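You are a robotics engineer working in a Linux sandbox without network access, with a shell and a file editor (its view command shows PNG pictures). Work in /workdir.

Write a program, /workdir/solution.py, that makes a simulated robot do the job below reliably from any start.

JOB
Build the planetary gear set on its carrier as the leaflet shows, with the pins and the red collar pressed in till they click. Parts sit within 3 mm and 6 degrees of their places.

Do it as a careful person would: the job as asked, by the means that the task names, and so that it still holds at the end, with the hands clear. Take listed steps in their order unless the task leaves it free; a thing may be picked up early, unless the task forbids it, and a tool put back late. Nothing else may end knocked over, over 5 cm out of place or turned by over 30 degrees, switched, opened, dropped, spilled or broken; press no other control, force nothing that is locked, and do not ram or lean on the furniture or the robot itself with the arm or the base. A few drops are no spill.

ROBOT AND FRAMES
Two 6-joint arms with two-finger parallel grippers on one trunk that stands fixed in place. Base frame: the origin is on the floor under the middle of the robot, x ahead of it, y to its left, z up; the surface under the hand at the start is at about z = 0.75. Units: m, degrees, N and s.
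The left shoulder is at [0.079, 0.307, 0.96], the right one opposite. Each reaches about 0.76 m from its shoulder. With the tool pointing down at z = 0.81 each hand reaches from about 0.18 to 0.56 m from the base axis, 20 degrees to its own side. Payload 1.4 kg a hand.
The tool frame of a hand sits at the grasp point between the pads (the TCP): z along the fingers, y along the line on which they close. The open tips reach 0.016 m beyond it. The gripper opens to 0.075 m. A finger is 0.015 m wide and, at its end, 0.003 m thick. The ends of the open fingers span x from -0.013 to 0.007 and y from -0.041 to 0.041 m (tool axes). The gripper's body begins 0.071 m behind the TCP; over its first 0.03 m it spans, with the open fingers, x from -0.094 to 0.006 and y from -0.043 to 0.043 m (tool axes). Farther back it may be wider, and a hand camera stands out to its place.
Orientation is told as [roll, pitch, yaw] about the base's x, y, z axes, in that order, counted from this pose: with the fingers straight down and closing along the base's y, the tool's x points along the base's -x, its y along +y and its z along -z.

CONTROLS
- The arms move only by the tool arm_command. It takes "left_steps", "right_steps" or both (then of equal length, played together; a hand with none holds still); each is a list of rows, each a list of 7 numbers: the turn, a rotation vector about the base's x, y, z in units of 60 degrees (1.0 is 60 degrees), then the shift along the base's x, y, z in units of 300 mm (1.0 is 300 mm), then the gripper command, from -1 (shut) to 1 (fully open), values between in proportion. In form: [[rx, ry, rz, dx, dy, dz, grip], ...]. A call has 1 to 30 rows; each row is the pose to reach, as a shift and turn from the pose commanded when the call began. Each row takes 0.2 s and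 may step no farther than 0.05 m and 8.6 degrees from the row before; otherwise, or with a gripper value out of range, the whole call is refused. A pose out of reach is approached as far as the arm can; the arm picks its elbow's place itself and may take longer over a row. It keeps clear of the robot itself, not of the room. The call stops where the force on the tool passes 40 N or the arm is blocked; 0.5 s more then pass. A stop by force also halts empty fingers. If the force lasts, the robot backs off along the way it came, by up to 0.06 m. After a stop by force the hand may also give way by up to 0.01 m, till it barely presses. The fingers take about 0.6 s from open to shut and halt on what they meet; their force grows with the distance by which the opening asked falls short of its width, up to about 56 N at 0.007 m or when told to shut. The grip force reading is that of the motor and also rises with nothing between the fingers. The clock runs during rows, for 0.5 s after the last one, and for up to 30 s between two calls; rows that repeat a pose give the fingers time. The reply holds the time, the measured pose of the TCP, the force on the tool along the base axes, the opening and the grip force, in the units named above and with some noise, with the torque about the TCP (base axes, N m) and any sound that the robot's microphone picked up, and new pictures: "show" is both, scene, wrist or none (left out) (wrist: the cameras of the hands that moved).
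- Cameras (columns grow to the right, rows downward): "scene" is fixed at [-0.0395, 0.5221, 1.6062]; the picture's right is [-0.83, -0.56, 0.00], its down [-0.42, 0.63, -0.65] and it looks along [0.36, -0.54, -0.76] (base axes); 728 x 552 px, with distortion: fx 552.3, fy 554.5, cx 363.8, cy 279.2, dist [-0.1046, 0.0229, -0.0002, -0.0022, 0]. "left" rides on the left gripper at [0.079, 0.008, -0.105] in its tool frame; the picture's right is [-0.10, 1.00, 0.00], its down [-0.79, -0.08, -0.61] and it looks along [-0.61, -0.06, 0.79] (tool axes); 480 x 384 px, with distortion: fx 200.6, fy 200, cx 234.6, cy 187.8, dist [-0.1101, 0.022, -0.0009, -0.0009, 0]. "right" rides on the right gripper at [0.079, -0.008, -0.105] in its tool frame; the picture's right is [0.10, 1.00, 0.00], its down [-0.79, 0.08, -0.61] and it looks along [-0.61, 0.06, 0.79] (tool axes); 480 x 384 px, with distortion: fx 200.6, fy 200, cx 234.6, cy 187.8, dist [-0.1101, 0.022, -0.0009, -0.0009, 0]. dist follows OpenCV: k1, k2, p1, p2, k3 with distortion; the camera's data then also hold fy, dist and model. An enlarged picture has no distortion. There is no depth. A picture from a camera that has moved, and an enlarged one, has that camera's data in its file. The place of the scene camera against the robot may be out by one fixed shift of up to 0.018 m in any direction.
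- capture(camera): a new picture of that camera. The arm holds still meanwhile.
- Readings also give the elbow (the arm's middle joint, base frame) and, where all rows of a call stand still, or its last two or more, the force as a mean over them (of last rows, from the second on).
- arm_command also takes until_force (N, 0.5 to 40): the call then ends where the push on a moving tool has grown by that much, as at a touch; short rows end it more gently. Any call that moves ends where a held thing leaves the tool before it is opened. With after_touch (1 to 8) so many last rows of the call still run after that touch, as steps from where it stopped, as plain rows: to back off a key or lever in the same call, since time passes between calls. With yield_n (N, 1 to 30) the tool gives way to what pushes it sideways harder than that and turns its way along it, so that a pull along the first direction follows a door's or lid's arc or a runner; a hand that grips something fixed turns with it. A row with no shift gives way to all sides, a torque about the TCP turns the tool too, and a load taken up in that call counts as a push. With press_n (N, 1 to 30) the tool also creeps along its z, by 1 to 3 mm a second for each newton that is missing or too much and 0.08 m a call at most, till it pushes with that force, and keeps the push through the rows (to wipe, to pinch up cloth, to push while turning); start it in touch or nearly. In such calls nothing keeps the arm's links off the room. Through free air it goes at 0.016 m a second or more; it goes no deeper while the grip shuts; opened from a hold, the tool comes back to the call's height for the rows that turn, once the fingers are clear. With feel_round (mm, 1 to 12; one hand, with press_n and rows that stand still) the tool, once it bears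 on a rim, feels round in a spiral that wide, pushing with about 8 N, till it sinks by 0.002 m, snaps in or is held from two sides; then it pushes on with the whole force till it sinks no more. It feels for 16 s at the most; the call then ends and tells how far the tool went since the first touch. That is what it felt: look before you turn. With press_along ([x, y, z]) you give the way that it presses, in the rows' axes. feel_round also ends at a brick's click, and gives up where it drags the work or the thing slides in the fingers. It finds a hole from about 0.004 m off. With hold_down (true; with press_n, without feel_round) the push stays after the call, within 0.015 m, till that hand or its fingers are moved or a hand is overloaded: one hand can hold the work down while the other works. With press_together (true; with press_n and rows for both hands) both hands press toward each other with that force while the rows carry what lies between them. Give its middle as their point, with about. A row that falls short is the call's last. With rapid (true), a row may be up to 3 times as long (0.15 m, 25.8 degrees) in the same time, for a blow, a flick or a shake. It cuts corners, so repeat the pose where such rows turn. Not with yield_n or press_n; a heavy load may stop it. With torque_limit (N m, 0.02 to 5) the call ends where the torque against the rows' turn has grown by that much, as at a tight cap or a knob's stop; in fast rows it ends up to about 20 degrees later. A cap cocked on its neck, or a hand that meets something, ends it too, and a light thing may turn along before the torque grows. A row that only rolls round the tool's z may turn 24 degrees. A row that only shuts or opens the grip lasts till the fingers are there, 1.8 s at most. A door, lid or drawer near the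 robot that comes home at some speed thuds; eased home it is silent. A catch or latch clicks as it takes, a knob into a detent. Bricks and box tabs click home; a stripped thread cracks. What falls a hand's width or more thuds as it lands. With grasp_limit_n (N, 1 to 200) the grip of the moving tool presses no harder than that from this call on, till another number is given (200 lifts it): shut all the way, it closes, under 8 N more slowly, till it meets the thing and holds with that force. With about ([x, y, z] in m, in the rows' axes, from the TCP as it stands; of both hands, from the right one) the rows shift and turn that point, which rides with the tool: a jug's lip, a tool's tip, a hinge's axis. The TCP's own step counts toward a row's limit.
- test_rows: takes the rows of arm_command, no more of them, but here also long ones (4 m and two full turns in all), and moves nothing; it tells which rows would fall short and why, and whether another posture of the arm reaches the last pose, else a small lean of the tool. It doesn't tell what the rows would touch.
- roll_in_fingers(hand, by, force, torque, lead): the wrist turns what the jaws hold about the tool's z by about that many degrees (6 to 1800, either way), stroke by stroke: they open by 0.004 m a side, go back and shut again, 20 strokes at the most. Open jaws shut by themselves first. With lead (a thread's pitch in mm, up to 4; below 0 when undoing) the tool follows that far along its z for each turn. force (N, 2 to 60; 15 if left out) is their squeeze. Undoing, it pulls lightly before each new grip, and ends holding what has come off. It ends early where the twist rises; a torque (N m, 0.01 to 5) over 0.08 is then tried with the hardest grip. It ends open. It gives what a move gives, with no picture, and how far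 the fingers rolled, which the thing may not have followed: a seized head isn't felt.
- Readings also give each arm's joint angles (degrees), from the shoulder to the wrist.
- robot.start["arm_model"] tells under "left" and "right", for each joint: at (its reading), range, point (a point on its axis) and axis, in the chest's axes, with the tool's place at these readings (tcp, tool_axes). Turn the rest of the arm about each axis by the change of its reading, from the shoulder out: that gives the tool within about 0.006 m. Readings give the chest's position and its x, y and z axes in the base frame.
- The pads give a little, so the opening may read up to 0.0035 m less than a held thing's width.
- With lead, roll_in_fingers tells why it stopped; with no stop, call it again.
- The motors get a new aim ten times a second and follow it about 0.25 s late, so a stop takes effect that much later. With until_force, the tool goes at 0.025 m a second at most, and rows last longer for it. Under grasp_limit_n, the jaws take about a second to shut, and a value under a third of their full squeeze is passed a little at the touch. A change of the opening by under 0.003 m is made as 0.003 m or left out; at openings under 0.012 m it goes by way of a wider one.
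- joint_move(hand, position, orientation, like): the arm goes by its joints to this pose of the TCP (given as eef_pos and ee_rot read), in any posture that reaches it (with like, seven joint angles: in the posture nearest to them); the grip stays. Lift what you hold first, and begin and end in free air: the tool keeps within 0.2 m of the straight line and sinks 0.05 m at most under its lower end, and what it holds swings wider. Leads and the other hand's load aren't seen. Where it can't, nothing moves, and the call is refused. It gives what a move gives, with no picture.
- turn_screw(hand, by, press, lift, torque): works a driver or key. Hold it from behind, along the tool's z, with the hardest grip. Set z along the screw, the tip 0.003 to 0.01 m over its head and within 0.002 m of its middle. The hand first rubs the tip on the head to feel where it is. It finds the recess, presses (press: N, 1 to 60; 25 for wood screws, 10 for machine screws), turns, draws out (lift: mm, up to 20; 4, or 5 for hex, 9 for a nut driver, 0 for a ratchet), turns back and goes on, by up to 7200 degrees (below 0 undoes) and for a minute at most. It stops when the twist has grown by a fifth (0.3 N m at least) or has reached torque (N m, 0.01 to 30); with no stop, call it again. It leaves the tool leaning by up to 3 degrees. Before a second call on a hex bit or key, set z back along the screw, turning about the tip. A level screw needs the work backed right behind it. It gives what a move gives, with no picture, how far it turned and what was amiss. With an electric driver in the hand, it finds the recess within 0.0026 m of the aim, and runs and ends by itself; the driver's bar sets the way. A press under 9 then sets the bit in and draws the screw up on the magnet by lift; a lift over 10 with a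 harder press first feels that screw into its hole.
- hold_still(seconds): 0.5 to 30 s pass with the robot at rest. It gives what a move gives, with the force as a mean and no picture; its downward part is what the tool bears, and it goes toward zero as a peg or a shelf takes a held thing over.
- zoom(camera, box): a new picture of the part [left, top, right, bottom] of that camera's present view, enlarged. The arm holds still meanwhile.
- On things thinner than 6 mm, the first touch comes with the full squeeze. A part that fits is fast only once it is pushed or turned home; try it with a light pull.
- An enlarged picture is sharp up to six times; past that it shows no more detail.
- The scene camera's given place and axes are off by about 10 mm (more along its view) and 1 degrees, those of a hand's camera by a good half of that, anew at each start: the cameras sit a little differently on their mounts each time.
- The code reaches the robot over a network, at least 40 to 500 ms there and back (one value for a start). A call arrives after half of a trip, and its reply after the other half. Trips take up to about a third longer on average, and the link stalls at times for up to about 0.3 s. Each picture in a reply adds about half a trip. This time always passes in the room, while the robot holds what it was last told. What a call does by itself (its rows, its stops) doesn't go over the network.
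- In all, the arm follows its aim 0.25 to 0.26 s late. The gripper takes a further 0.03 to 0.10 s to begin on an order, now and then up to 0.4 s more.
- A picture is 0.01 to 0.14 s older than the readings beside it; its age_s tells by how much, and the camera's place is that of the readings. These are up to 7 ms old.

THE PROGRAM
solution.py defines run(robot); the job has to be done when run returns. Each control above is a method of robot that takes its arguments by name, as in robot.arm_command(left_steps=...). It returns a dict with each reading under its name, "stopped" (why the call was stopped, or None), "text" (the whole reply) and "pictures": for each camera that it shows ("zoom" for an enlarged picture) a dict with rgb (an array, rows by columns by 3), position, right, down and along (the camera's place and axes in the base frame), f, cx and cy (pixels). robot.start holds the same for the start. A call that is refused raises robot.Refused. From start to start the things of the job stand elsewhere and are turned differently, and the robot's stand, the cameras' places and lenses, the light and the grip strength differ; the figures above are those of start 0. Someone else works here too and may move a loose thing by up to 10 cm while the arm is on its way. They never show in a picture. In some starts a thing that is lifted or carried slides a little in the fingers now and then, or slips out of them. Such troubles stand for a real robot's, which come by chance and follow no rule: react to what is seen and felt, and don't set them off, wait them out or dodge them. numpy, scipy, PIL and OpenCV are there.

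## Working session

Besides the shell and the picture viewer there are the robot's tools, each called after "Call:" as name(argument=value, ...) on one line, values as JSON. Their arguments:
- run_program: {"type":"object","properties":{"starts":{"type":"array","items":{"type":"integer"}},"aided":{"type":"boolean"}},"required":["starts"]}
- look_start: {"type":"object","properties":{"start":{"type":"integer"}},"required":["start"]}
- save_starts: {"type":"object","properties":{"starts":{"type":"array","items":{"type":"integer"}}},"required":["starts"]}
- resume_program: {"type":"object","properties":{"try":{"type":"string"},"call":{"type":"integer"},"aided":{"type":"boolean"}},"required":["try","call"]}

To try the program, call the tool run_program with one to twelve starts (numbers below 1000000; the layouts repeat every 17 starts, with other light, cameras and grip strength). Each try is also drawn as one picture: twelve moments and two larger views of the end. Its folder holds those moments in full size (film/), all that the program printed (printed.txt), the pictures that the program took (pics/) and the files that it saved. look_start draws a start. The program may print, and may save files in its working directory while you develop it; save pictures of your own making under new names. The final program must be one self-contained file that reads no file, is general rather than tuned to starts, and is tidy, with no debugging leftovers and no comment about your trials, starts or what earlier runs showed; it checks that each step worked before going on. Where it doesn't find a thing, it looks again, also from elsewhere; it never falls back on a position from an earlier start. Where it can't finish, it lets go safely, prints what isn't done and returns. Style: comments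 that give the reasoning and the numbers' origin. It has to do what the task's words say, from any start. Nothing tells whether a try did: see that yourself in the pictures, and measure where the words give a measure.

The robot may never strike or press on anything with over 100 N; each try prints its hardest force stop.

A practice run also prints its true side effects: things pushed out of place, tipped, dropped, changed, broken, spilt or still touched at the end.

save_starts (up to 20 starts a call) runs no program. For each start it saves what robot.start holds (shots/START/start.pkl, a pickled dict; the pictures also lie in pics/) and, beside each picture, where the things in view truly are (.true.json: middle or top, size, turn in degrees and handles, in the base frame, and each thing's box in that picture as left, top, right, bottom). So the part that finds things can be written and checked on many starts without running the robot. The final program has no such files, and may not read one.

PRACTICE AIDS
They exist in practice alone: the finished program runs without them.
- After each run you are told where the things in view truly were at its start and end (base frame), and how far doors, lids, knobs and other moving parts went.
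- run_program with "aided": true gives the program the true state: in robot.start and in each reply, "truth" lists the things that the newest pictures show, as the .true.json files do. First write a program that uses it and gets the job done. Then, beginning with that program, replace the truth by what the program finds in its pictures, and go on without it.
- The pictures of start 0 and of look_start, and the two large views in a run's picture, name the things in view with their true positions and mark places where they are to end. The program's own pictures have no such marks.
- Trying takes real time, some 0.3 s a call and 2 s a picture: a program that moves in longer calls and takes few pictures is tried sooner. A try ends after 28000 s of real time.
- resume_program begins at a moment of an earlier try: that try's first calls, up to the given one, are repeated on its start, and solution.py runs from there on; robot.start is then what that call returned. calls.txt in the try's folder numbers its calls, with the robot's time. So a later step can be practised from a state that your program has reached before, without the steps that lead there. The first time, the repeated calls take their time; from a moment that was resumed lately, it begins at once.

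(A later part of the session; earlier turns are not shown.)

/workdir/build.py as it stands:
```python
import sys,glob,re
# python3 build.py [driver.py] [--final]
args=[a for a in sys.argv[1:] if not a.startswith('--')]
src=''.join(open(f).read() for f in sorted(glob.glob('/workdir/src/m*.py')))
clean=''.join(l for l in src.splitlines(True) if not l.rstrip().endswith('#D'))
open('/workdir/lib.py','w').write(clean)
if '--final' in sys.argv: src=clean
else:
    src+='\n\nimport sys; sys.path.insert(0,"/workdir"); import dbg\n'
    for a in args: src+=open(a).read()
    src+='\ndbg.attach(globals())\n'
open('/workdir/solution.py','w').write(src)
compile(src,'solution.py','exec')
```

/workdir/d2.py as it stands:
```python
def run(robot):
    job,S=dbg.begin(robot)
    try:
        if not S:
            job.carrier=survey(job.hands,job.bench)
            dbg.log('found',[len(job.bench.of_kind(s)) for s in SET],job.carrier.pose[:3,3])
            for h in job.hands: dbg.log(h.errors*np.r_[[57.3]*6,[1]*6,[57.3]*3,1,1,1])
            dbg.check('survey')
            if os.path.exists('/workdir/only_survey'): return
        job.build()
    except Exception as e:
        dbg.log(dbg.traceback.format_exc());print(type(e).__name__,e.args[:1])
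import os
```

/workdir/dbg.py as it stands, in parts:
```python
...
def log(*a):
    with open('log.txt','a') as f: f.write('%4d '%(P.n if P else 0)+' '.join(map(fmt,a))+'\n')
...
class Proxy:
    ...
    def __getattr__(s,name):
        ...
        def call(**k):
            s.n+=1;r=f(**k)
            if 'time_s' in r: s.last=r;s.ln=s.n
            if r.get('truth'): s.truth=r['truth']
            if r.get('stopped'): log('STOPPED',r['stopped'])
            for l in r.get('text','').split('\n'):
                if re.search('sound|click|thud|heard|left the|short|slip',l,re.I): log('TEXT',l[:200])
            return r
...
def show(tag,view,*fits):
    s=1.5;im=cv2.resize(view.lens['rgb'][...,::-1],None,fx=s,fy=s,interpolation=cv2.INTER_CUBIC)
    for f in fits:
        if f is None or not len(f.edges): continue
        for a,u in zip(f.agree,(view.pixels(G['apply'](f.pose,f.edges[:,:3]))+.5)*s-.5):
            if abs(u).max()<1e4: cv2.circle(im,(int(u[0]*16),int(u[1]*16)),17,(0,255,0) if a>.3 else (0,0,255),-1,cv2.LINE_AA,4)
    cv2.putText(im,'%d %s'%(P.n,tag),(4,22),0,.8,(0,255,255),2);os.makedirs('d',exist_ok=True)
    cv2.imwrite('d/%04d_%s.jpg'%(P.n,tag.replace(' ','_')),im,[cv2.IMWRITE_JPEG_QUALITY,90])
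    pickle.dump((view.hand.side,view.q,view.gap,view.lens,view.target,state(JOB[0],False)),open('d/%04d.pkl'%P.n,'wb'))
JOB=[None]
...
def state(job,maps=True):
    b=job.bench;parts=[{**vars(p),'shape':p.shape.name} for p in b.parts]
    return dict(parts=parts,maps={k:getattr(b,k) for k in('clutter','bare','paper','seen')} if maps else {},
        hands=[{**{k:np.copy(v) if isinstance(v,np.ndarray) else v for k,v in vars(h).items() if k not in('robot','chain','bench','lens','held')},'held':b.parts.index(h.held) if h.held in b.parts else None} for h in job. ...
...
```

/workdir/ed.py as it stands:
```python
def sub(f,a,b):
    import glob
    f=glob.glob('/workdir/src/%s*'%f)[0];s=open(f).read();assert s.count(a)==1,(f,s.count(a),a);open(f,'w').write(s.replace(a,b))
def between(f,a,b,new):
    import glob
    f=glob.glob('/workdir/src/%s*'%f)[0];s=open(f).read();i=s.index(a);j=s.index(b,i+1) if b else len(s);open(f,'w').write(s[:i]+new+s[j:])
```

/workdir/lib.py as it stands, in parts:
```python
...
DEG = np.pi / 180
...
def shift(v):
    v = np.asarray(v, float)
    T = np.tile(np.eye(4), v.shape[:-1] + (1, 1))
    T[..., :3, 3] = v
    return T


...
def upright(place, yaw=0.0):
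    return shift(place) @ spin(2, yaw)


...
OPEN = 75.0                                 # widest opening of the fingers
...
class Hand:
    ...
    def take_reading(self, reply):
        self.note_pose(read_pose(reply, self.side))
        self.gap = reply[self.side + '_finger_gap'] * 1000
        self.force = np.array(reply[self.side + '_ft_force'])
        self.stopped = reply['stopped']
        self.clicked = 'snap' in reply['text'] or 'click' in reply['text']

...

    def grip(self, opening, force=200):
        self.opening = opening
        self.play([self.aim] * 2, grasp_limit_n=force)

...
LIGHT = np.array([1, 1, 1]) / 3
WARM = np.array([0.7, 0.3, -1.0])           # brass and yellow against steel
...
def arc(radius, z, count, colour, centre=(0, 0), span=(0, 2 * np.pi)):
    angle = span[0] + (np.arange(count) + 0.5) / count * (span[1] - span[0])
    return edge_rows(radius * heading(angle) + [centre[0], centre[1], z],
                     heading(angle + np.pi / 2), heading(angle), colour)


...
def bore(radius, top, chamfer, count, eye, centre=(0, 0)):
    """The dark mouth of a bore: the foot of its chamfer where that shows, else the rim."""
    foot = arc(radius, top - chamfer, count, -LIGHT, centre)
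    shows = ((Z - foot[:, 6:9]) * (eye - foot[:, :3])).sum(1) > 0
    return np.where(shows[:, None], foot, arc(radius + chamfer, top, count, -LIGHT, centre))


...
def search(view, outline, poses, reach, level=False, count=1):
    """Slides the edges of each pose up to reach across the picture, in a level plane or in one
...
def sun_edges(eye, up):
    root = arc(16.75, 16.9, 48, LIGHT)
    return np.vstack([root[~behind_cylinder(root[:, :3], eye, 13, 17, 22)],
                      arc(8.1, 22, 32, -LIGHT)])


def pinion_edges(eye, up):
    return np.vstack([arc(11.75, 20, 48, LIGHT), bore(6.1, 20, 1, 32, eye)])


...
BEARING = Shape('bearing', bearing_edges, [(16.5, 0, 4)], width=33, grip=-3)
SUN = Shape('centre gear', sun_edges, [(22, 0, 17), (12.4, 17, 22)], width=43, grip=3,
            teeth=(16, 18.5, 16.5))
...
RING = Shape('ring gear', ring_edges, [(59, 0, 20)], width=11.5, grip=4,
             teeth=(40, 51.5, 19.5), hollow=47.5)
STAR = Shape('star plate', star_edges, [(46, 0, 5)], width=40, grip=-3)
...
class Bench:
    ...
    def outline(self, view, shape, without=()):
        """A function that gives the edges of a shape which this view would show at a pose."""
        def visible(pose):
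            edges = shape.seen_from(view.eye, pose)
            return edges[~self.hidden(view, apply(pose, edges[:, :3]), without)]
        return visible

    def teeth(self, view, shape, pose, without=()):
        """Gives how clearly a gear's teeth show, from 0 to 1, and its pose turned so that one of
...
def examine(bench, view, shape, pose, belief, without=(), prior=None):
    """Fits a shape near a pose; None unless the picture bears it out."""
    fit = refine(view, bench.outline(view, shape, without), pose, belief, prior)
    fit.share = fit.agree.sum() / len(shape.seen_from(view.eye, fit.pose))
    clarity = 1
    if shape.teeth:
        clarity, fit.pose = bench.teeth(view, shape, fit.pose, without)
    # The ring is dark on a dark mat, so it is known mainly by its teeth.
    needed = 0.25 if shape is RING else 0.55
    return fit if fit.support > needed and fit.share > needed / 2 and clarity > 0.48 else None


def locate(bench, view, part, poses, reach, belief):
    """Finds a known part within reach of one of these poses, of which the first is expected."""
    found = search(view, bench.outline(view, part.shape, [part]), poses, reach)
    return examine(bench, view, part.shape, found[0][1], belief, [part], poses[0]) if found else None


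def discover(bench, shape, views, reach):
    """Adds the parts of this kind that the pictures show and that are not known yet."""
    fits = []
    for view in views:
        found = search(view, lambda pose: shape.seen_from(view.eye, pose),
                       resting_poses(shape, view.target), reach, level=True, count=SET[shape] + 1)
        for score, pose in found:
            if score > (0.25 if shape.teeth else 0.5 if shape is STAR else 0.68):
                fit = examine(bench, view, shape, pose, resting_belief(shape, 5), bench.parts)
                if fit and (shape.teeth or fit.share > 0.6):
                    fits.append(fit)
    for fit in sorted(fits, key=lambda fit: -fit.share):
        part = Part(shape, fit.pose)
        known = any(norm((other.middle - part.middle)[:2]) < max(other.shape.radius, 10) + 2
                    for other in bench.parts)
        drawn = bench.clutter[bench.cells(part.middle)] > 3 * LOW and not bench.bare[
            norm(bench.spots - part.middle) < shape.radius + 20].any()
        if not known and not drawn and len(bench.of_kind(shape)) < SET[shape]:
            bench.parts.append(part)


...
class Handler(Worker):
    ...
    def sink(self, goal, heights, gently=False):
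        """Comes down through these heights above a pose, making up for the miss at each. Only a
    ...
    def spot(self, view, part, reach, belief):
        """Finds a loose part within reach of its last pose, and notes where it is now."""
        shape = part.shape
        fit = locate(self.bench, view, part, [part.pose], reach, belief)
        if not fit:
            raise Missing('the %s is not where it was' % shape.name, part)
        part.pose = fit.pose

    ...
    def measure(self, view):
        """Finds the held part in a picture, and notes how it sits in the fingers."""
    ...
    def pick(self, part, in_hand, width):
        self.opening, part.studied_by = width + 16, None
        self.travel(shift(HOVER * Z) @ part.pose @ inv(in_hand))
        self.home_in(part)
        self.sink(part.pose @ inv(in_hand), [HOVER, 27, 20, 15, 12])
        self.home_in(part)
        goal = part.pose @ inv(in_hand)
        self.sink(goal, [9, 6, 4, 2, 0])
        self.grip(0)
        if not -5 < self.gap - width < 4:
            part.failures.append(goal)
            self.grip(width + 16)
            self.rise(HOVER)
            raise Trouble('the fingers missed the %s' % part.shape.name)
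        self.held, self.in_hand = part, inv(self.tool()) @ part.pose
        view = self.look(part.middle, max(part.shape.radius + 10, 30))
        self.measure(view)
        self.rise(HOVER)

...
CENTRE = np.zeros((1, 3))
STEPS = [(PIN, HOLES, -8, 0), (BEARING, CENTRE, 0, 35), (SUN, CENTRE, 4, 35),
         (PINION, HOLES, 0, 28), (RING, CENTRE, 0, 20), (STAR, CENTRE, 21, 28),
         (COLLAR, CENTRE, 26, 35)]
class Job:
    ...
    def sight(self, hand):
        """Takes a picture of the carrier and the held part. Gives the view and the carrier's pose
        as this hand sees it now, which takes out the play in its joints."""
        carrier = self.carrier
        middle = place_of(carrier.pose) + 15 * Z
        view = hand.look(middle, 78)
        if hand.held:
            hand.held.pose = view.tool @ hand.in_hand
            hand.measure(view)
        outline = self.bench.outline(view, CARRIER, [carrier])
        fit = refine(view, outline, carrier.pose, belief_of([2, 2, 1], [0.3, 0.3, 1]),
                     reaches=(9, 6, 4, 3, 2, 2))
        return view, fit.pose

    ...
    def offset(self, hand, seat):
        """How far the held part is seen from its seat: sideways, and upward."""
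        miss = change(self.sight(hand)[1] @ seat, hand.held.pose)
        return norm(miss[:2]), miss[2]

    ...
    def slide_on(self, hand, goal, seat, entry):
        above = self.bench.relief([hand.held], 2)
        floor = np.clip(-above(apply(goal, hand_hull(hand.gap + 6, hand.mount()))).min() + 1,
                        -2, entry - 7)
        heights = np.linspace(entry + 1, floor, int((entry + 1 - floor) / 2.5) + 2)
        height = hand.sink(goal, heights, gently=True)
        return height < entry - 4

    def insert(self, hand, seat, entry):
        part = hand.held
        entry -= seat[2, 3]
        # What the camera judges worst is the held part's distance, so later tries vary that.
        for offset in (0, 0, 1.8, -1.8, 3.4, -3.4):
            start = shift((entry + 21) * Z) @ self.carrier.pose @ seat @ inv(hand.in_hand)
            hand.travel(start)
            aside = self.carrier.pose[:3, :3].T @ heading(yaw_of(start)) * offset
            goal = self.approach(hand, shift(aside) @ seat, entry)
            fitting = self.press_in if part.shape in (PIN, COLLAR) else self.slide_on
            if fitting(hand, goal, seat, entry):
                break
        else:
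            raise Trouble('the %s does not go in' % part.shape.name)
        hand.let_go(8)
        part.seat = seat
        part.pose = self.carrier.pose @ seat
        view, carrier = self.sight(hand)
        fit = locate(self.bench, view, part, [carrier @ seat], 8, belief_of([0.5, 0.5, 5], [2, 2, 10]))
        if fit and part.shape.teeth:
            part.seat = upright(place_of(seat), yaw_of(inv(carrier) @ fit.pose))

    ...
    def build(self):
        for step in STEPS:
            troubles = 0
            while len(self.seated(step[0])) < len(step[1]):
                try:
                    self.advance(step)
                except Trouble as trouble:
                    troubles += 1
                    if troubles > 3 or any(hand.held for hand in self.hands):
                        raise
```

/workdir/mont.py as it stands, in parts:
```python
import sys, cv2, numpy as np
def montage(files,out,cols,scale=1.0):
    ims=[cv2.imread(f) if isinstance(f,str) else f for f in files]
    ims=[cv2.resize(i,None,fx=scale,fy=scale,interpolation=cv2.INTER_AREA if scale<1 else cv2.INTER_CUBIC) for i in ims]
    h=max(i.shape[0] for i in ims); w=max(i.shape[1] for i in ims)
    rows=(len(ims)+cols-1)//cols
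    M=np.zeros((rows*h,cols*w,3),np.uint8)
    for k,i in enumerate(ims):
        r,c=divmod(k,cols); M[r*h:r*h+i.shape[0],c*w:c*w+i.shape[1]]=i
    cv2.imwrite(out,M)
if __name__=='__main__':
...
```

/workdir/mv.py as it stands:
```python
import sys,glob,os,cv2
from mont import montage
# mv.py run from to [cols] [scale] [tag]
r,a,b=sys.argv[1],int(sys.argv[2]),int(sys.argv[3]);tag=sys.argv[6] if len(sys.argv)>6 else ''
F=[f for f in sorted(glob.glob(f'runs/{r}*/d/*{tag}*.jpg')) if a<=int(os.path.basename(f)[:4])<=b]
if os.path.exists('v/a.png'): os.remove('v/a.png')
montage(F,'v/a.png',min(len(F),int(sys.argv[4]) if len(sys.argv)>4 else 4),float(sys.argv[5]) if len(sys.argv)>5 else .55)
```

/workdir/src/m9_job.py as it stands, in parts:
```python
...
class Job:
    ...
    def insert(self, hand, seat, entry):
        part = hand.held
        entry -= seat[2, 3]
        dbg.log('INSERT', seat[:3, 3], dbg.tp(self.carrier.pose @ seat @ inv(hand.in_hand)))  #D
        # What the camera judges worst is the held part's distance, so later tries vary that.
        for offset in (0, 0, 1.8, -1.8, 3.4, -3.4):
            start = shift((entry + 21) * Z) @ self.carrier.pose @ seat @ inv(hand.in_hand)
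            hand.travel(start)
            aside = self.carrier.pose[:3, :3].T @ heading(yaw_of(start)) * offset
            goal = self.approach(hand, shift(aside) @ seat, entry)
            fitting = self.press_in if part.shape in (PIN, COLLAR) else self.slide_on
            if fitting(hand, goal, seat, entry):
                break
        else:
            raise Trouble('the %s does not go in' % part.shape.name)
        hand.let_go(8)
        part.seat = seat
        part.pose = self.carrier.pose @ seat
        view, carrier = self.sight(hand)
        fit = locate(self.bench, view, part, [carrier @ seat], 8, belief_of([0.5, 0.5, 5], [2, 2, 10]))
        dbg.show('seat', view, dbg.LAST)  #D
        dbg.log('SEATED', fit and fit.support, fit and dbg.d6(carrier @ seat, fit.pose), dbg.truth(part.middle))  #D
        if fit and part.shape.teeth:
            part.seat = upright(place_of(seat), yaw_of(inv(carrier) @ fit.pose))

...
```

View /workdir/v/a.png

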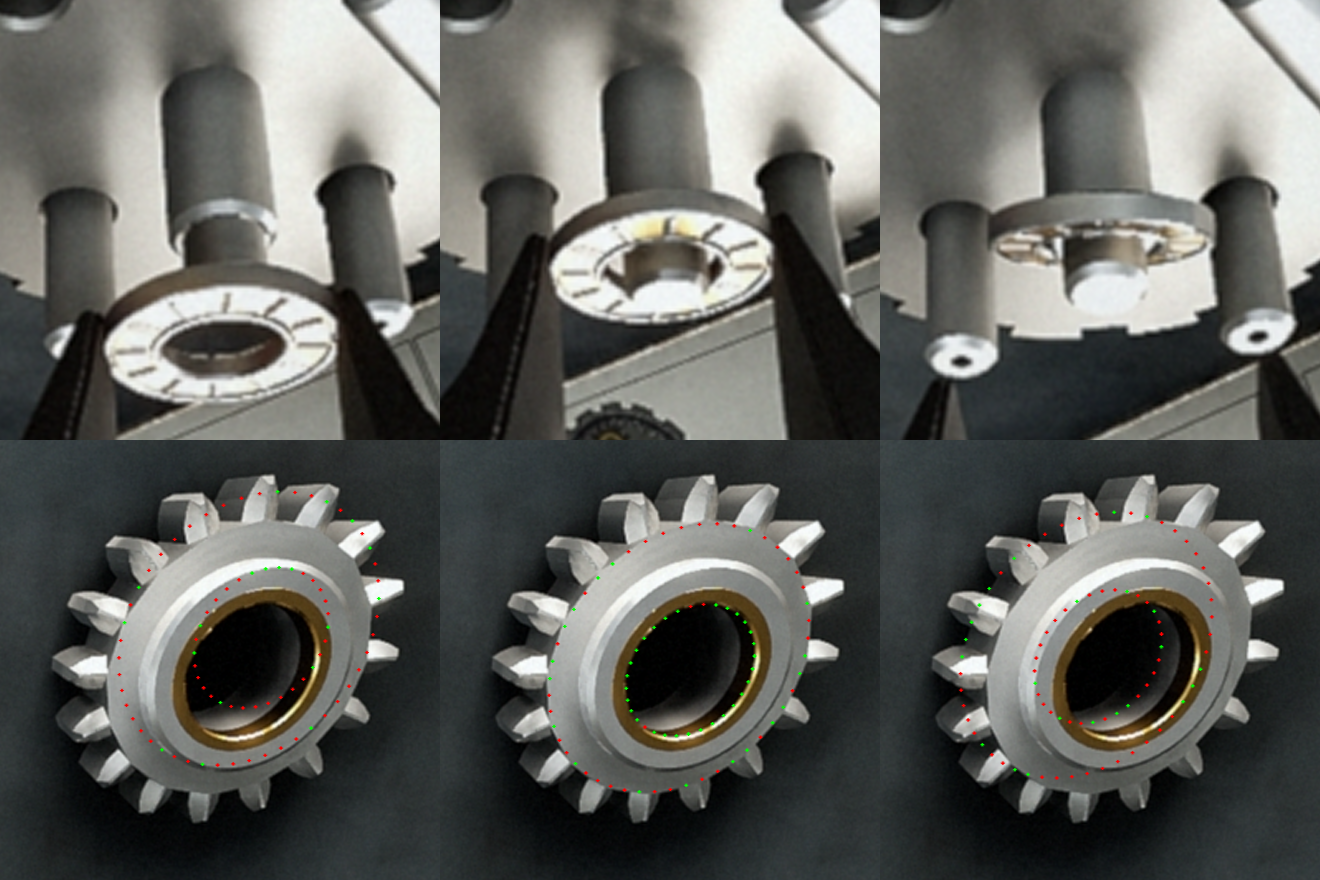

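```bash
cd /workdir && python3 - <<'E'
from ed import *
sub('m4','''                      arc(8.1, 22, 32, -LIGHT)])''','''                      arc(9.7, 22, 32, WARM), arc(8.1, 22, 32, -LIGHT)])''')
sub('m4','''np.vstack([arc(11.75, 20, 48, LIGHT), bore(6.1, 20, 1, 32, eye)])''','''np.vstack([arc(11.75, 20, 48, LIGHT), arc(8.1, 20, 32, WARM), bore(6.1, 20, 1, 32, eye)])''')
between('m7','    found = search(view, bench.outline(view, part.shape, [part]), poses, reach)','def discover','''    found = search(view, bench.outline(view, part.shape, [part]), poses, reach, count=3)
    fits = [examine(bench, view, part.shape, pose, belief, [part], poses[0]) for _, pose in found]
    return max(filter(None, fits), key=lambda fit: fit.share, default=None)


''')
sub('m8','''        fit = locate(self.bench, view, part, [part.pose], reach, belief)
        dbg.show('spot', view, dbg.LAST)  #D''','''        turns = [0, -12, -6, 6, 12] if part.lies or shape is STAR else [0]
        poses = [upright(part.middle, turn * DEG) @ shift(-part.middle) @ part.pose for turn in turns]
        fit = locate(self.bench, view, part, poses, reach, belief)
        dbg.show('spot', view, fit or dbg.LAST)  #D''')
sub('m8','''        self.measure(view)
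        dbg.show('grip', view, dbg.LAST)  #D''','''        fit = self.measure(view)
        dbg.show('grip', view, fit or dbg.LAST)  #D''')
sub('m8','''        self.measure(view)
        dbg.show('carry', view, dbg.LAST)  #D''','''        fit = self.measure(view)
        dbg.show('carry', view, fit or dbg.LAST)  #D''')
sub('m9','''            hand.measure(view)
            held = dbg.LAST  #D''','''            held = hand.measure(view) or dbg.LAST''')
sub('m9',"dbg.show('seat', view, dbg.LAST)","dbg.show('seat', view, fit or dbg.LAST)")
sub('m2','''    def grip(self''','''    def feel_in(self, force, width):
        """The robot feels round on a rim, this wide, and then pushes down till nothing sinks."""
        row = [0] * 6 + [float(2 * self.opening / OPEN - 1)]
        self.take_reading(self.robot.arm_command(
            **{self.side + '_steps': [row] * 3}, press_n=force, feel_round=width,
            press_along=[0, 0, -1]))
        dbg.log('FEEL', dbg.P.last['text'][:900])  #D
        self.aim, self.lead = self.q.copy(), np.zeros(6)

    def grip(self''')
between('m9','        heights = np.linspace(entry + 1, floor','    def insert(','''        heights = np.linspace(entry + 1, floor, int((entry + 1 - floor) / 2.5) + 2)
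        height = hand.sink(goal, heights, gently=True)
        dbg.log('reached', height, 'entry', entry, 'floor', floor)  #D
        self.offset(hand, seat)  #D
        if height > floor + 4:
            hand.feel_in(5, 4)
            height = self.offset(hand, seat)[1]
        return height < entry - 4

''')
sub('m9','(BEARING, CENTRE, 0, 35), (SUN, CENTRE, 4, 35)','(BEARING, CENTRE, 0, 35), (SUN, CENTRE, 4, 35)')
sub('m9','''        for step in STEPS:
''','''        for step in STEPS:
            if dbg.skip(step[0].name): continue  #D
''')
s=open('dbg.py').read()
s=s.replace("view.target,state(JOB[0],False))","view.target,{**state(JOB[0],False),'truth':P.truth})")
s+='''def skip(name): return os.path.exists('/workdir/skip') and name in open('/workdir/skip').read().split(',')
'''
open('dbg.py','w').write(s)
E
echo -n "pin,pinion,star plate" > skip; python3 build.py d2.py; cat o7.py | head -30; time python3 o7.py 2>&1 | tail -12
```

```text
from off import *
import time
S=pickle.load(open('cal.pkl','rb'));ims=[]
for st in (0,16,3,5,7,9,12,14):
    D,b,H=load(f'runs/016_start{st}/log.pkl');t=time.time()
    for s in H:H[s].errors=S[st][1][s]
    V=[mkview(H,d) for d in D['views']];b.parts.append(Part(CARRIER,S[st][0]))
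    for h in H.values(): b.take_in([v for v in V if v.hand is h])
    b.map_clutter();t1=time.time()
    for sh in SET: discover(b,sh,V,150)
    b.map_clutter();print(st,[len(b.of_kind(s)) for s in SET],round(t1-t,1),round(time.time()-t1,1));ims.append(drawmap(b))
montage(ims,'v/a.png',3)
0 [1, 1, 1, 1, 4, 1, 4] 1.4 40.3
16 [1, 1, 1, 1, 4, 1, 4] 1.8 28.7
3 [1, 1, 1, 1, 4, 1, 4] 1.0 19.1
5 [1, 1, 1, 1, 4, 1, 4] 1.3 29.7
7 [1, 1, 1, 1, 4, 1, 4] 1.1 32.3
9 [1, 1, 1, 1, 4, 1, 4] 0.8 18.3
12 [1, 1, 1, 1, 4, 1, 4] 0.8 18.5
14 [1, 1, 1, 1, 4, 1, 4] 0.9 28.5
real	3m46.284s
user	3m18.644s
sys	0m2.477s
```

Call:
resume_program(try="runs/017_start5", call=92, aided=true)

```text
start 5: the program ran to its end; ended at 436 s after 67 calls; force stops 0; side effects: none; picture: runs/024_start5/film.png
truly, at the start (base frame, m): needle thrust bearing middle [0.415, 0.005, 0.764], turned -87.0 degrees; centre gear middle [0.411, -0.209, 0.761], turned -42.0 degrees; planet pinion middle [0.572, 0.335, 0.76], turned -104.0 degrees; planet pinion middle [0.561, 0.23, 0.76], turned -80.0 degrees; planet pinion middle [0.502, 0.288, 0.76], turned 112.0 degrees; planet pinion middle [0.38, 0.264, 0.76], turned 17.0 degrees; ring gear middle [0.555, -0.201, 0.76], turned -145.0 degrees; star plate middle [0.405, 0.106, 0.764], turned -45.0 degrees; pinion pin middle [0.767, 0.296, 0.756], turned 158.0 degrees; pinion pin middle [0.556, 0.461, 0.756], turned -51.0 degrees; pinion pin middle [0.471, 0.367, 0.756], turned 133.0 degrees; pinion pin middle [0.354, 0.351, 0.756], turned -177.0 degrees; lock collar middle [0.485, -0.068, 0.756], turned 123.0 degrees; planet carrier middle [0.56, 0.07, 0.786], turned -90.0 degrees; bore plug middle [0.41, 0.504, 0.76], turned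 -90.0 degrees; bore plug middle [0.41, 0.556, 0.76], turned -90.0 degrees
truly, at the end (base frame, m): needle thrust bearing middle [0.56, 0.07, 0.784], turned -19.0 degrees; centre gear middle [0.411, -0.209, 0.761], turned -42.0 degrees; planet pinion middle [0.572, 0.335, 0.76], turned -104.0 degrees; planet pinion middle [0.561, 0.23, 0.76], turned -80.0 degrees; planet pinion middle [0.502, 0.288, 0.76], turned 112.0 degrees; planet pinion middle [0.38, 0.264, 0.76], turned 17.0 degrees; ring gear middle [0.555, -0.201, 0.76], turned -145.0 degrees; star plate middle [0.405, 0.106, 0.764], turned -45.0 degrees; pinion pin middle [0.767, 0.296, 0.756], turned 158.0 degrees; pinion pin middle [0.556, 0.461, 0.756], turned -51.0 degrees; pinion pin middle [0.471, 0.367, 0.756], turned 133.0 degrees; pinion pin middle [0.354, 0.351, 0.756], turned -177.0 degrees; lock collar middle [0.485, -0.068, 0.756], turned 123.0 degrees; planet carrier middle [0.56, 0.07, 0.786], turned -90.0 degrees; leaflet middle [0.775, 0.013, 0.883], turned -96.0 degrees
Missing ('the centre gear is not where it was',)
```

```bash
cd /workdir && ./lg 024 110 999 'CHECK|options|^ +[~^F]' | cut -c1-130; grep -A14 FEEL runs/024*/log.txt | cut -c1-400 | head -30; python3 mv.py 024 124 170 4 .5
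```

```text
 110 held 0.98 [-3.5 0.5 -0.0 -1.2 1.2 -5.9] 31.10 needle thrust bearing [408.0 6.0 764.0] yaw -87.0 tilt 1
 111 lifted 31.10 [1.1 -0.1 -0.4] [0.6 1.2 13.0]
 111 INSERT [0.0 -0.0 0.0] [552.7 72.2 794.1 -31.7 23.7 0.1]
 113 held 1.00 [0.2 -0.1 0.2 0.3 0.3 -0.0] 31.10 needle thrust bearing [559.0 67.0 837.0] yaw -20.0 tilt 1
 113 carrier 0.96 301 [0.4 0.2 -0.3 -0.2 0.0 0.1]
 114    sink 53.00 [-2.1 0.1 -7.6 0.2 0.5 -0.5] [1.5 -1.1 -0.6] 31.10
 115    sink 50.00 [-0.6 -0.3 -1.3 0.1 0.2 -0.2] [1.5 -1.4 -0.9] 31.10
 116    sink 47.00 [-0.4 -0.2 1.7 0.1 0.2 -0.2] [0.6 -0.9 0.3] 31.10
 117 held 0.98 [0.1 -0.1 -0.0 -0.0 0.2 -0.0] 31.10 needle thrust bearing [560.0 69.0 831.0] yaw -20.0 tilt 1
 117 carrier 0.96 273 [0.7 0.1 0.1 -0.2 0.0 0.1]
 118    sink 44.00 [0.8 -0.5 4.1 -0.1 0.0 -0.2] [0.7 -0.1 0.2] 31.10
 119    sink 42.00 [0.3 -0.2 0.4 -0.2 0.0 -0.1] [-2.1 0.6 -1.2] 31.10
 120    sink 40.00 [1.2 -0.4 2.7 -0.2 -0.2 -0.1] [-0.7 -0.1 0.1] 31.10
 121 held 0.98 [0.0 -0.1 -0.1 -0.1 0.1 -0.0] 31.10 needle thrust bearing [562.0 68.0 825.0] yaw -20.0 tilt 1
 121 carrier 0.97 256 [0.5 0.3 -0.3 -0.2 0.1 0.1]
 122    sink 38.00 [0.4 -0.1 -0.5 -0.2 -0.1 -0.1] [1.5 0.3 0.9] 31.10
 123    sink 36.00 [0.7 -0.3 1.0 -0.3 -0.2 -0.1] [-0.3 0.2 0.7] 31.10
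 124    sink 33.53 [-1.5 0.8 -3.0 -0.2 0.2 -0.1] [0.9 -1.3 0.4] 31.10
 125    sink 31.07 [-1.1 0.6 -0.3 -0.2 0.1 -0.1] [-1.3 0.8 -0.1] 31.10
 126    sink 28.60 [1.6 0.2 1.6 -0.2 -0.3 0.1] [-0.4 0.3 -0.5] 31.10
 127    sink 26.13 [0.4 0.8 -0.3 -0.1 -0.3 0.0] [0.7 0.1 0.8] 31.10
 128    sink 23.66 [0.4 0.9 1.9 -0.1 -0.3 0.2] [0.8 -0.5 2.3] 31.10
 129    sink 21.20 [0.3 0.9 4.0 -0.1 -0.3 0.3] [-1.3 0.1 3.5] 31.10
 129 reached 25.15 entry 35.00 floor 6.39
 130 held 0.94 [0.0 -0.1 -0.1 -0.2 -0.1 0.0] 31.10 needle thrust bearing [561.0 70.0 808.0] yaw -19.0 tilt 1
 130 carrier 0.97 245 [1.0 0.1 -0.4 -0.2 0.1 0.1]
 130 miss [-1.1 1.3 25.5] [-0.3 -0.3 0.3] needle thrust bearing [561.0 70.0 808.0] yaw -19.0 tilt 1
 131 STOPPED stopped in row 3 (left hand): it sank and bears again, or is held from two sides; the commanded pose is now the measu
 131 FEEL time_s: 349.0
left_eef_pos: [0.5548, 0.0718, 0.8023]
left_ee_rot: [0.6, -25.5, -31.9]
left_ft_force: [-0.4, -0.6, 0.5]
left_mean force: [-0.68, 0.34, 2.92]
left_torque: [0.0, 0.0, -0.03]
left_finger_gap: 0.0311
left_finger_force: 52.0
left_joint angles: [24.5, 56.1, 0.0, 63.7, 34.9, 87.4, -6.7]
left_elbow: [0.2769, 0.2009, 1.1068]
right_eef_pos: [0.273, -0.4319, 0.9697]
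right_ee_rot: [-0.6, -15.6, -30.6]
right_ft_force: [0.0, -0.6, 0.7]
right_mean force: [0.26, -0.17, 0.14]
right_torque: [0.0, 0.02, 0.0]
right_finger_gap: 0.0749
right_finger_force: 0.1
right_joint angles: [-31.4, -9.6, 0.0, 115.0, 59.0, 90.5, -0.7]
right_elbow: [0.04, -0.288, 1.2199]
left joints allow a turn about the tool's z of: [110.0, -120.0]
the left tool went since the first touch: [-0.0002, -0.0001, -0.0227]
chest position: [-0.0001, -0.0002, 0.9601]
chest axes: [[1.0, 0.0, 0.0], [0.0, 1.0, 0.0], [0.0, 0.0, 1.0]]

 132 held 0.84 [0.2 0.1 0.3 -0.5 -2.3 0.4] 31.10 needle thrust bearing [560.0 70.0 785.0] yaw -19.0 tilt 1
 132 carrier 0.92 236 [1.0 0.1 -0.3 -0.2 0.1 0.1]
 132 miss [-1.3 1.3 3.0] [-0.9 -2.6 0.7] planet carrier [560.0 70.0 786.0] yaw -90.0 tilt 0
 135 carrier 0.99 275 [0.6 -0.3 0.1 -0.2 0.0 -0.0]
 135 SEATED 0.80 [-0.0 -0.1 -1.4 0.2 1.1 -6.7] needle thrust bearing [560.0 70.0 784.0] yaw -19.0 tilt 0
 138 spot centre gear 0.62 [-0.1 -0.2 0.7 -0.5 -0.5 -0.8] [407.4 -210.2 761.4] centre gear [411.0 -209.0 761.0] yaw -42.0 tilt 0
 138 PICK left centre gear [402.1 -203.2 770.6 -53.8 35.0 -0.5]
 141 spot centre gear None None [407.2 -210.3 762.1] centre gear [411.0 -209.0 761.0] yaw -42.0 tilt 0
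 141 TROUBLE the centre gear is not where it was
 144 spot centre gear 0.76 [0.4 0.6 0.8 -0.3 -0.1 0.1] [407.2 -210.3 762.1] centre gear [411.0 -209.0 761.0] yaw -42.0 tilt 0
 144 PICK left centre gear [402.5 -202.4 771.4 -53.7 35.3 -0.6]
 147 spot centre gear None None [407.7 -209.6 762.9] centre gear [411.0 -209.0 761.0] yaw -42.0 tilt 0
 147 TROUBLE the centre gear is not where it was
 150 spot centre gear 0.83 [-0.7 -0.3 1.1 0.0 -0.1 0.0] [407.7 -209.6 762.9] centre gear [411.0 -209.0 761.0] yaw -42.0 tilt 0
 150 PICK left centre gear [401.8 -202.7 772.4 -53.7 35.4 -0.6]
 153 spot centre gear None None [406.9 -209.9 763.9] centre gear [411.0 -209.0 761.0] yaw -42.0 tilt 0
 153 TROUBLE the centre gear is not where it was
 156 spot centre gear 0.82 [0.4 0.4 0.7 0.1 -0.2 0.0] [406.9 -209.9 763.9] centre gear [411.0 -209.0 761.0] yaw -42.0 tilt 0
 156 PICK left centre gear [402.1 -202.3 773.1 -53.7 35.4 -0.4]
 159 spot centre gear None None [407.3 -209.5 764.7] centre gear [411.0 -209.0 761.0] yaw -42.0 tilt 0
 159 TROUBLE the centre gear is not where it was
 159 Traceback (most recent call last):
    job.build()
    self.advance(step)
    hand.pick(part, in_hand, width)
    self.home_in(part)
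    self.spot(view, part, 7, belief_of([1.5, 1.5, 1], [1, 1, 5]))
    raise Missing('the %s is not where it was' % shape.name, part)
<run_path>.Missing: ('the centre gear is not where it was', <<run_path>.Part object at 0x7f9c4b6415b0>)

 131 FEEL time_s: 349.0
left_eef_pos: [0.5548, 0.0718, 0.8023]
left_ee_rot: [0.6, -25.5, -31.9]
left_ft_force: [-0.4, -0.6, 0.5]
left_mean force: [-0.68, 0.34, 2.92]
left_torque: [0.0, 0.0, -0.03]
left_finger_gap: 0.0311
left_finger_force: 52.0
left_joint angles: [24.5, 56.1, 0.0, 63.7, 34.9, 87.4, -6.7]
left_elbow: [0.2769, 0.2009, 1.1068]
right_eef_pos: [0.273, -0.4319, 0.9697]
right_ee_rot: [-0.6, -15.6, -30.6]
right_ft_force: [0.0, -0.6, 0.7]
right_mean force: [0.26, -0.17, 0.14]
right_torque: [0.0, 0.02, 0.0]
```

View /workdir/v/a.png

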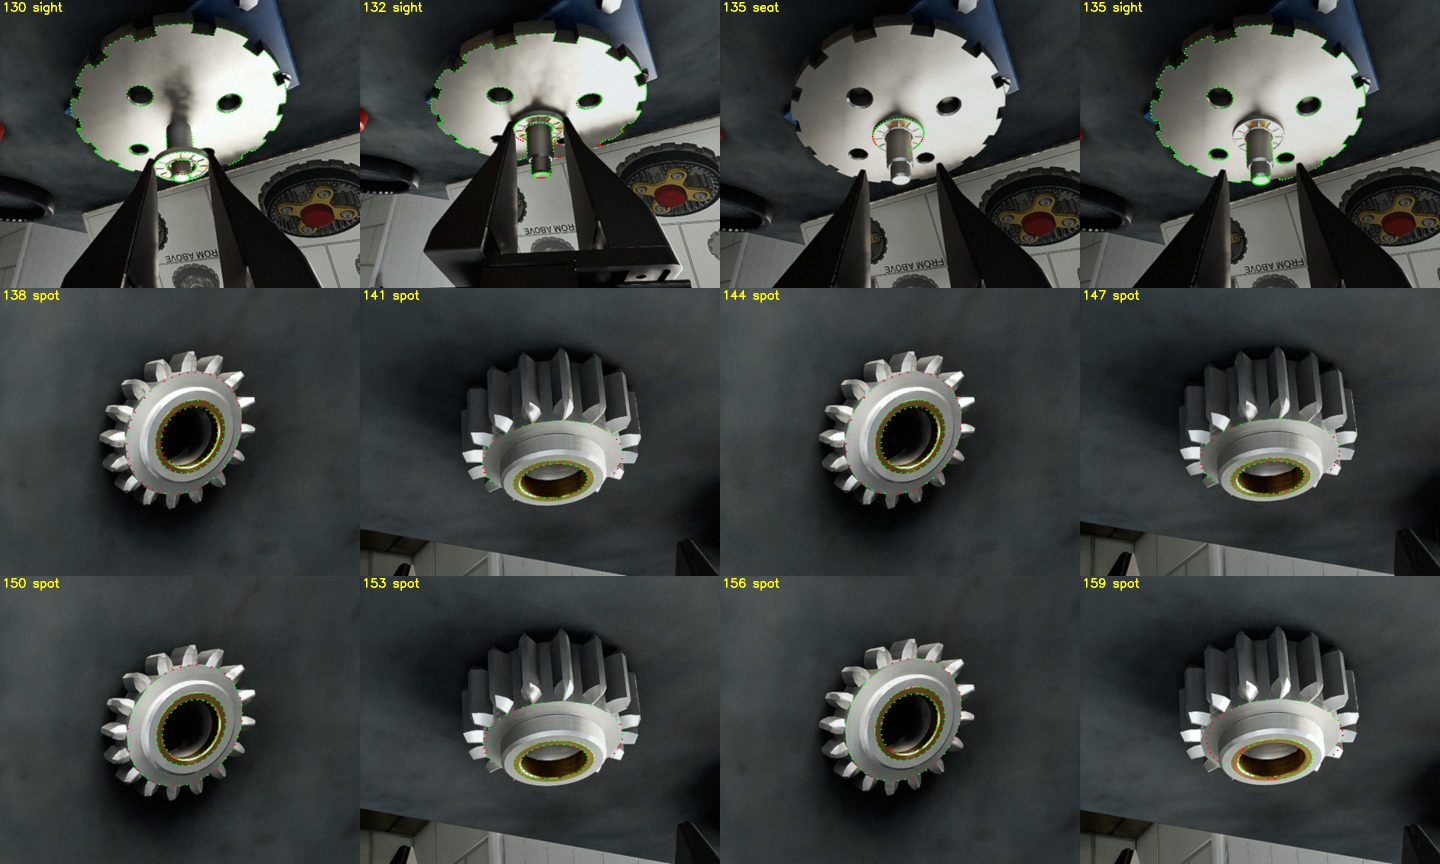

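```bash
cd /workdir && python3 - <<'E'
from ed import *
between('m7','    clarity = 1\n','def locate','''    fit.toothed = False
    if shape.teeth:
        clarity, turned = bench.teeth(view, shape, fit.pose, without)
        if clarity > 0.48:                  # gears give over 0.53, things like them under 0.42
            fit.toothed, fit.pose = True, turned
    # The ring is dark on a dark mat, so it is known mainly by its teeth.
    needed = 0.25 if shape is RING else 0.5
    return fit if fit.support > needed and fit.share > needed / 2 else None


''')
sub('m7','if fit and (shape.teeth or fit.share > 0.6):','if fit and (fit.toothed if shape.teeth else fit.share > 0.6):')
sub('m2',"        dbg.log('FEEL', dbg.P.last['text'][:900])  #D\n        self.aim, self.lead = self.q.copy(), np.zeros(6)\n","        dbg.log('FEEL', [v for k, v in dbg.P.last.items() if 'first touch' in k])  #D\n        self.aim, self.lead = self.q.copy(), np.zeros(6)\n")
s=open('dbg.py').read()
s=s.replace("log('STOPPED',r['stopped'])","log('STOPPED',re.sub(r'stopped in row|; the commanded.*','',r['stopped']))")
open('dbg.py','w').write(s)
E
python3 build.py d2.py
```

```text
(no output)
```

Call:
resume_program(try="runs/017_start5", call=92, aided=true)

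```text
start 5: the program ran to its end; ended at 644 s after 170 calls; force stops 0; side effects: none; picture: runs/025_start5/film.png
truly, at the start (base frame, m): needle thrust bearing middle [0.415, 0.005, 0.764], turned -87.0 degrees; centre gear middle [0.411, -0.209, 0.761], turned -42.0 degrees; planet pinion middle [0.572, 0.335, 0.76], turned -104.0 degrees; planet pinion middle [0.561, 0.23, 0.76], turned -80.0 degrees; planet pinion middle [0.502, 0.288, 0.76], turned 112.0 degrees; planet pinion middle [0.38, 0.264, 0.76], turned 17.0 degrees; ring gear middle [0.555, -0.201, 0.76], turned -145.0 degrees; star plate middle [0.405, 0.106, 0.764], turned -45.0 degrees; pinion pin middle [0.767, 0.296, 0.756], turned 158.0 degrees; pinion pin middle [0.556, 0.461, 0.756], turned -51.0 degrees; pinion pin middle [0.471, 0.367, 0.756], turned 133.0 degrees; pinion pin middle [0.354, 0.351, 0.756], turned -177.0 degrees; lock collar middle [0.485, -0.068, 0.756], turned 123.0 degrees; planet carrier middle [0.56, 0.07, 0.786], turned -90.0 degrees; bore plug middle [0.41, 0.504, 0.76], turned -90.0 degrees; bore plug middle [0.41, 0.556, 0.76], turned -90.0 degrees
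truly, at the end (base frame, m): needle thrust bearing middle [0.56, 0.07, 0.784], turned -91.0 degrees; centre gear middle [0.56, 0.071, 0.797], turned -10.0 degrees; planet pinion middle [0.572, 0.335, 0.76], turned -104.0 degrees; planet pinion middle [0.561, 0.23, 0.76], turned -80.0 degrees; planet pinion middle [0.502, 0.288, 0.76], turned 112.0 degrees; planet pinion middle [0.38, 0.264, 0.76], turned 17.0 degrees; ring gear middle [0.562, -0.01, 0.78], turned -140.0 degrees; star plate middle [0.405, 0.106, 0.764], turned -45.0 degrees; pinion pin middle [0.767, 0.296, 0.756], turned 158.0 degrees; pinion pin middle [0.556, 0.461, 0.756], turned -51.0 degrees; pinion pin middle [0.471, 0.367, 0.756], turned 133.0 degrees; pinion pin middle [0.354, 0.351, 0.756], turned -177.0 degrees; lock collar middle [0.56, 0.07, 0.814], turned 141.0 degrees; planet carrier middle [0.56, 0.07, 0.786], turned -90.0 degrees; leaflet middle [0.775, 0.013, 0.883], turned -96.0 degrees
```

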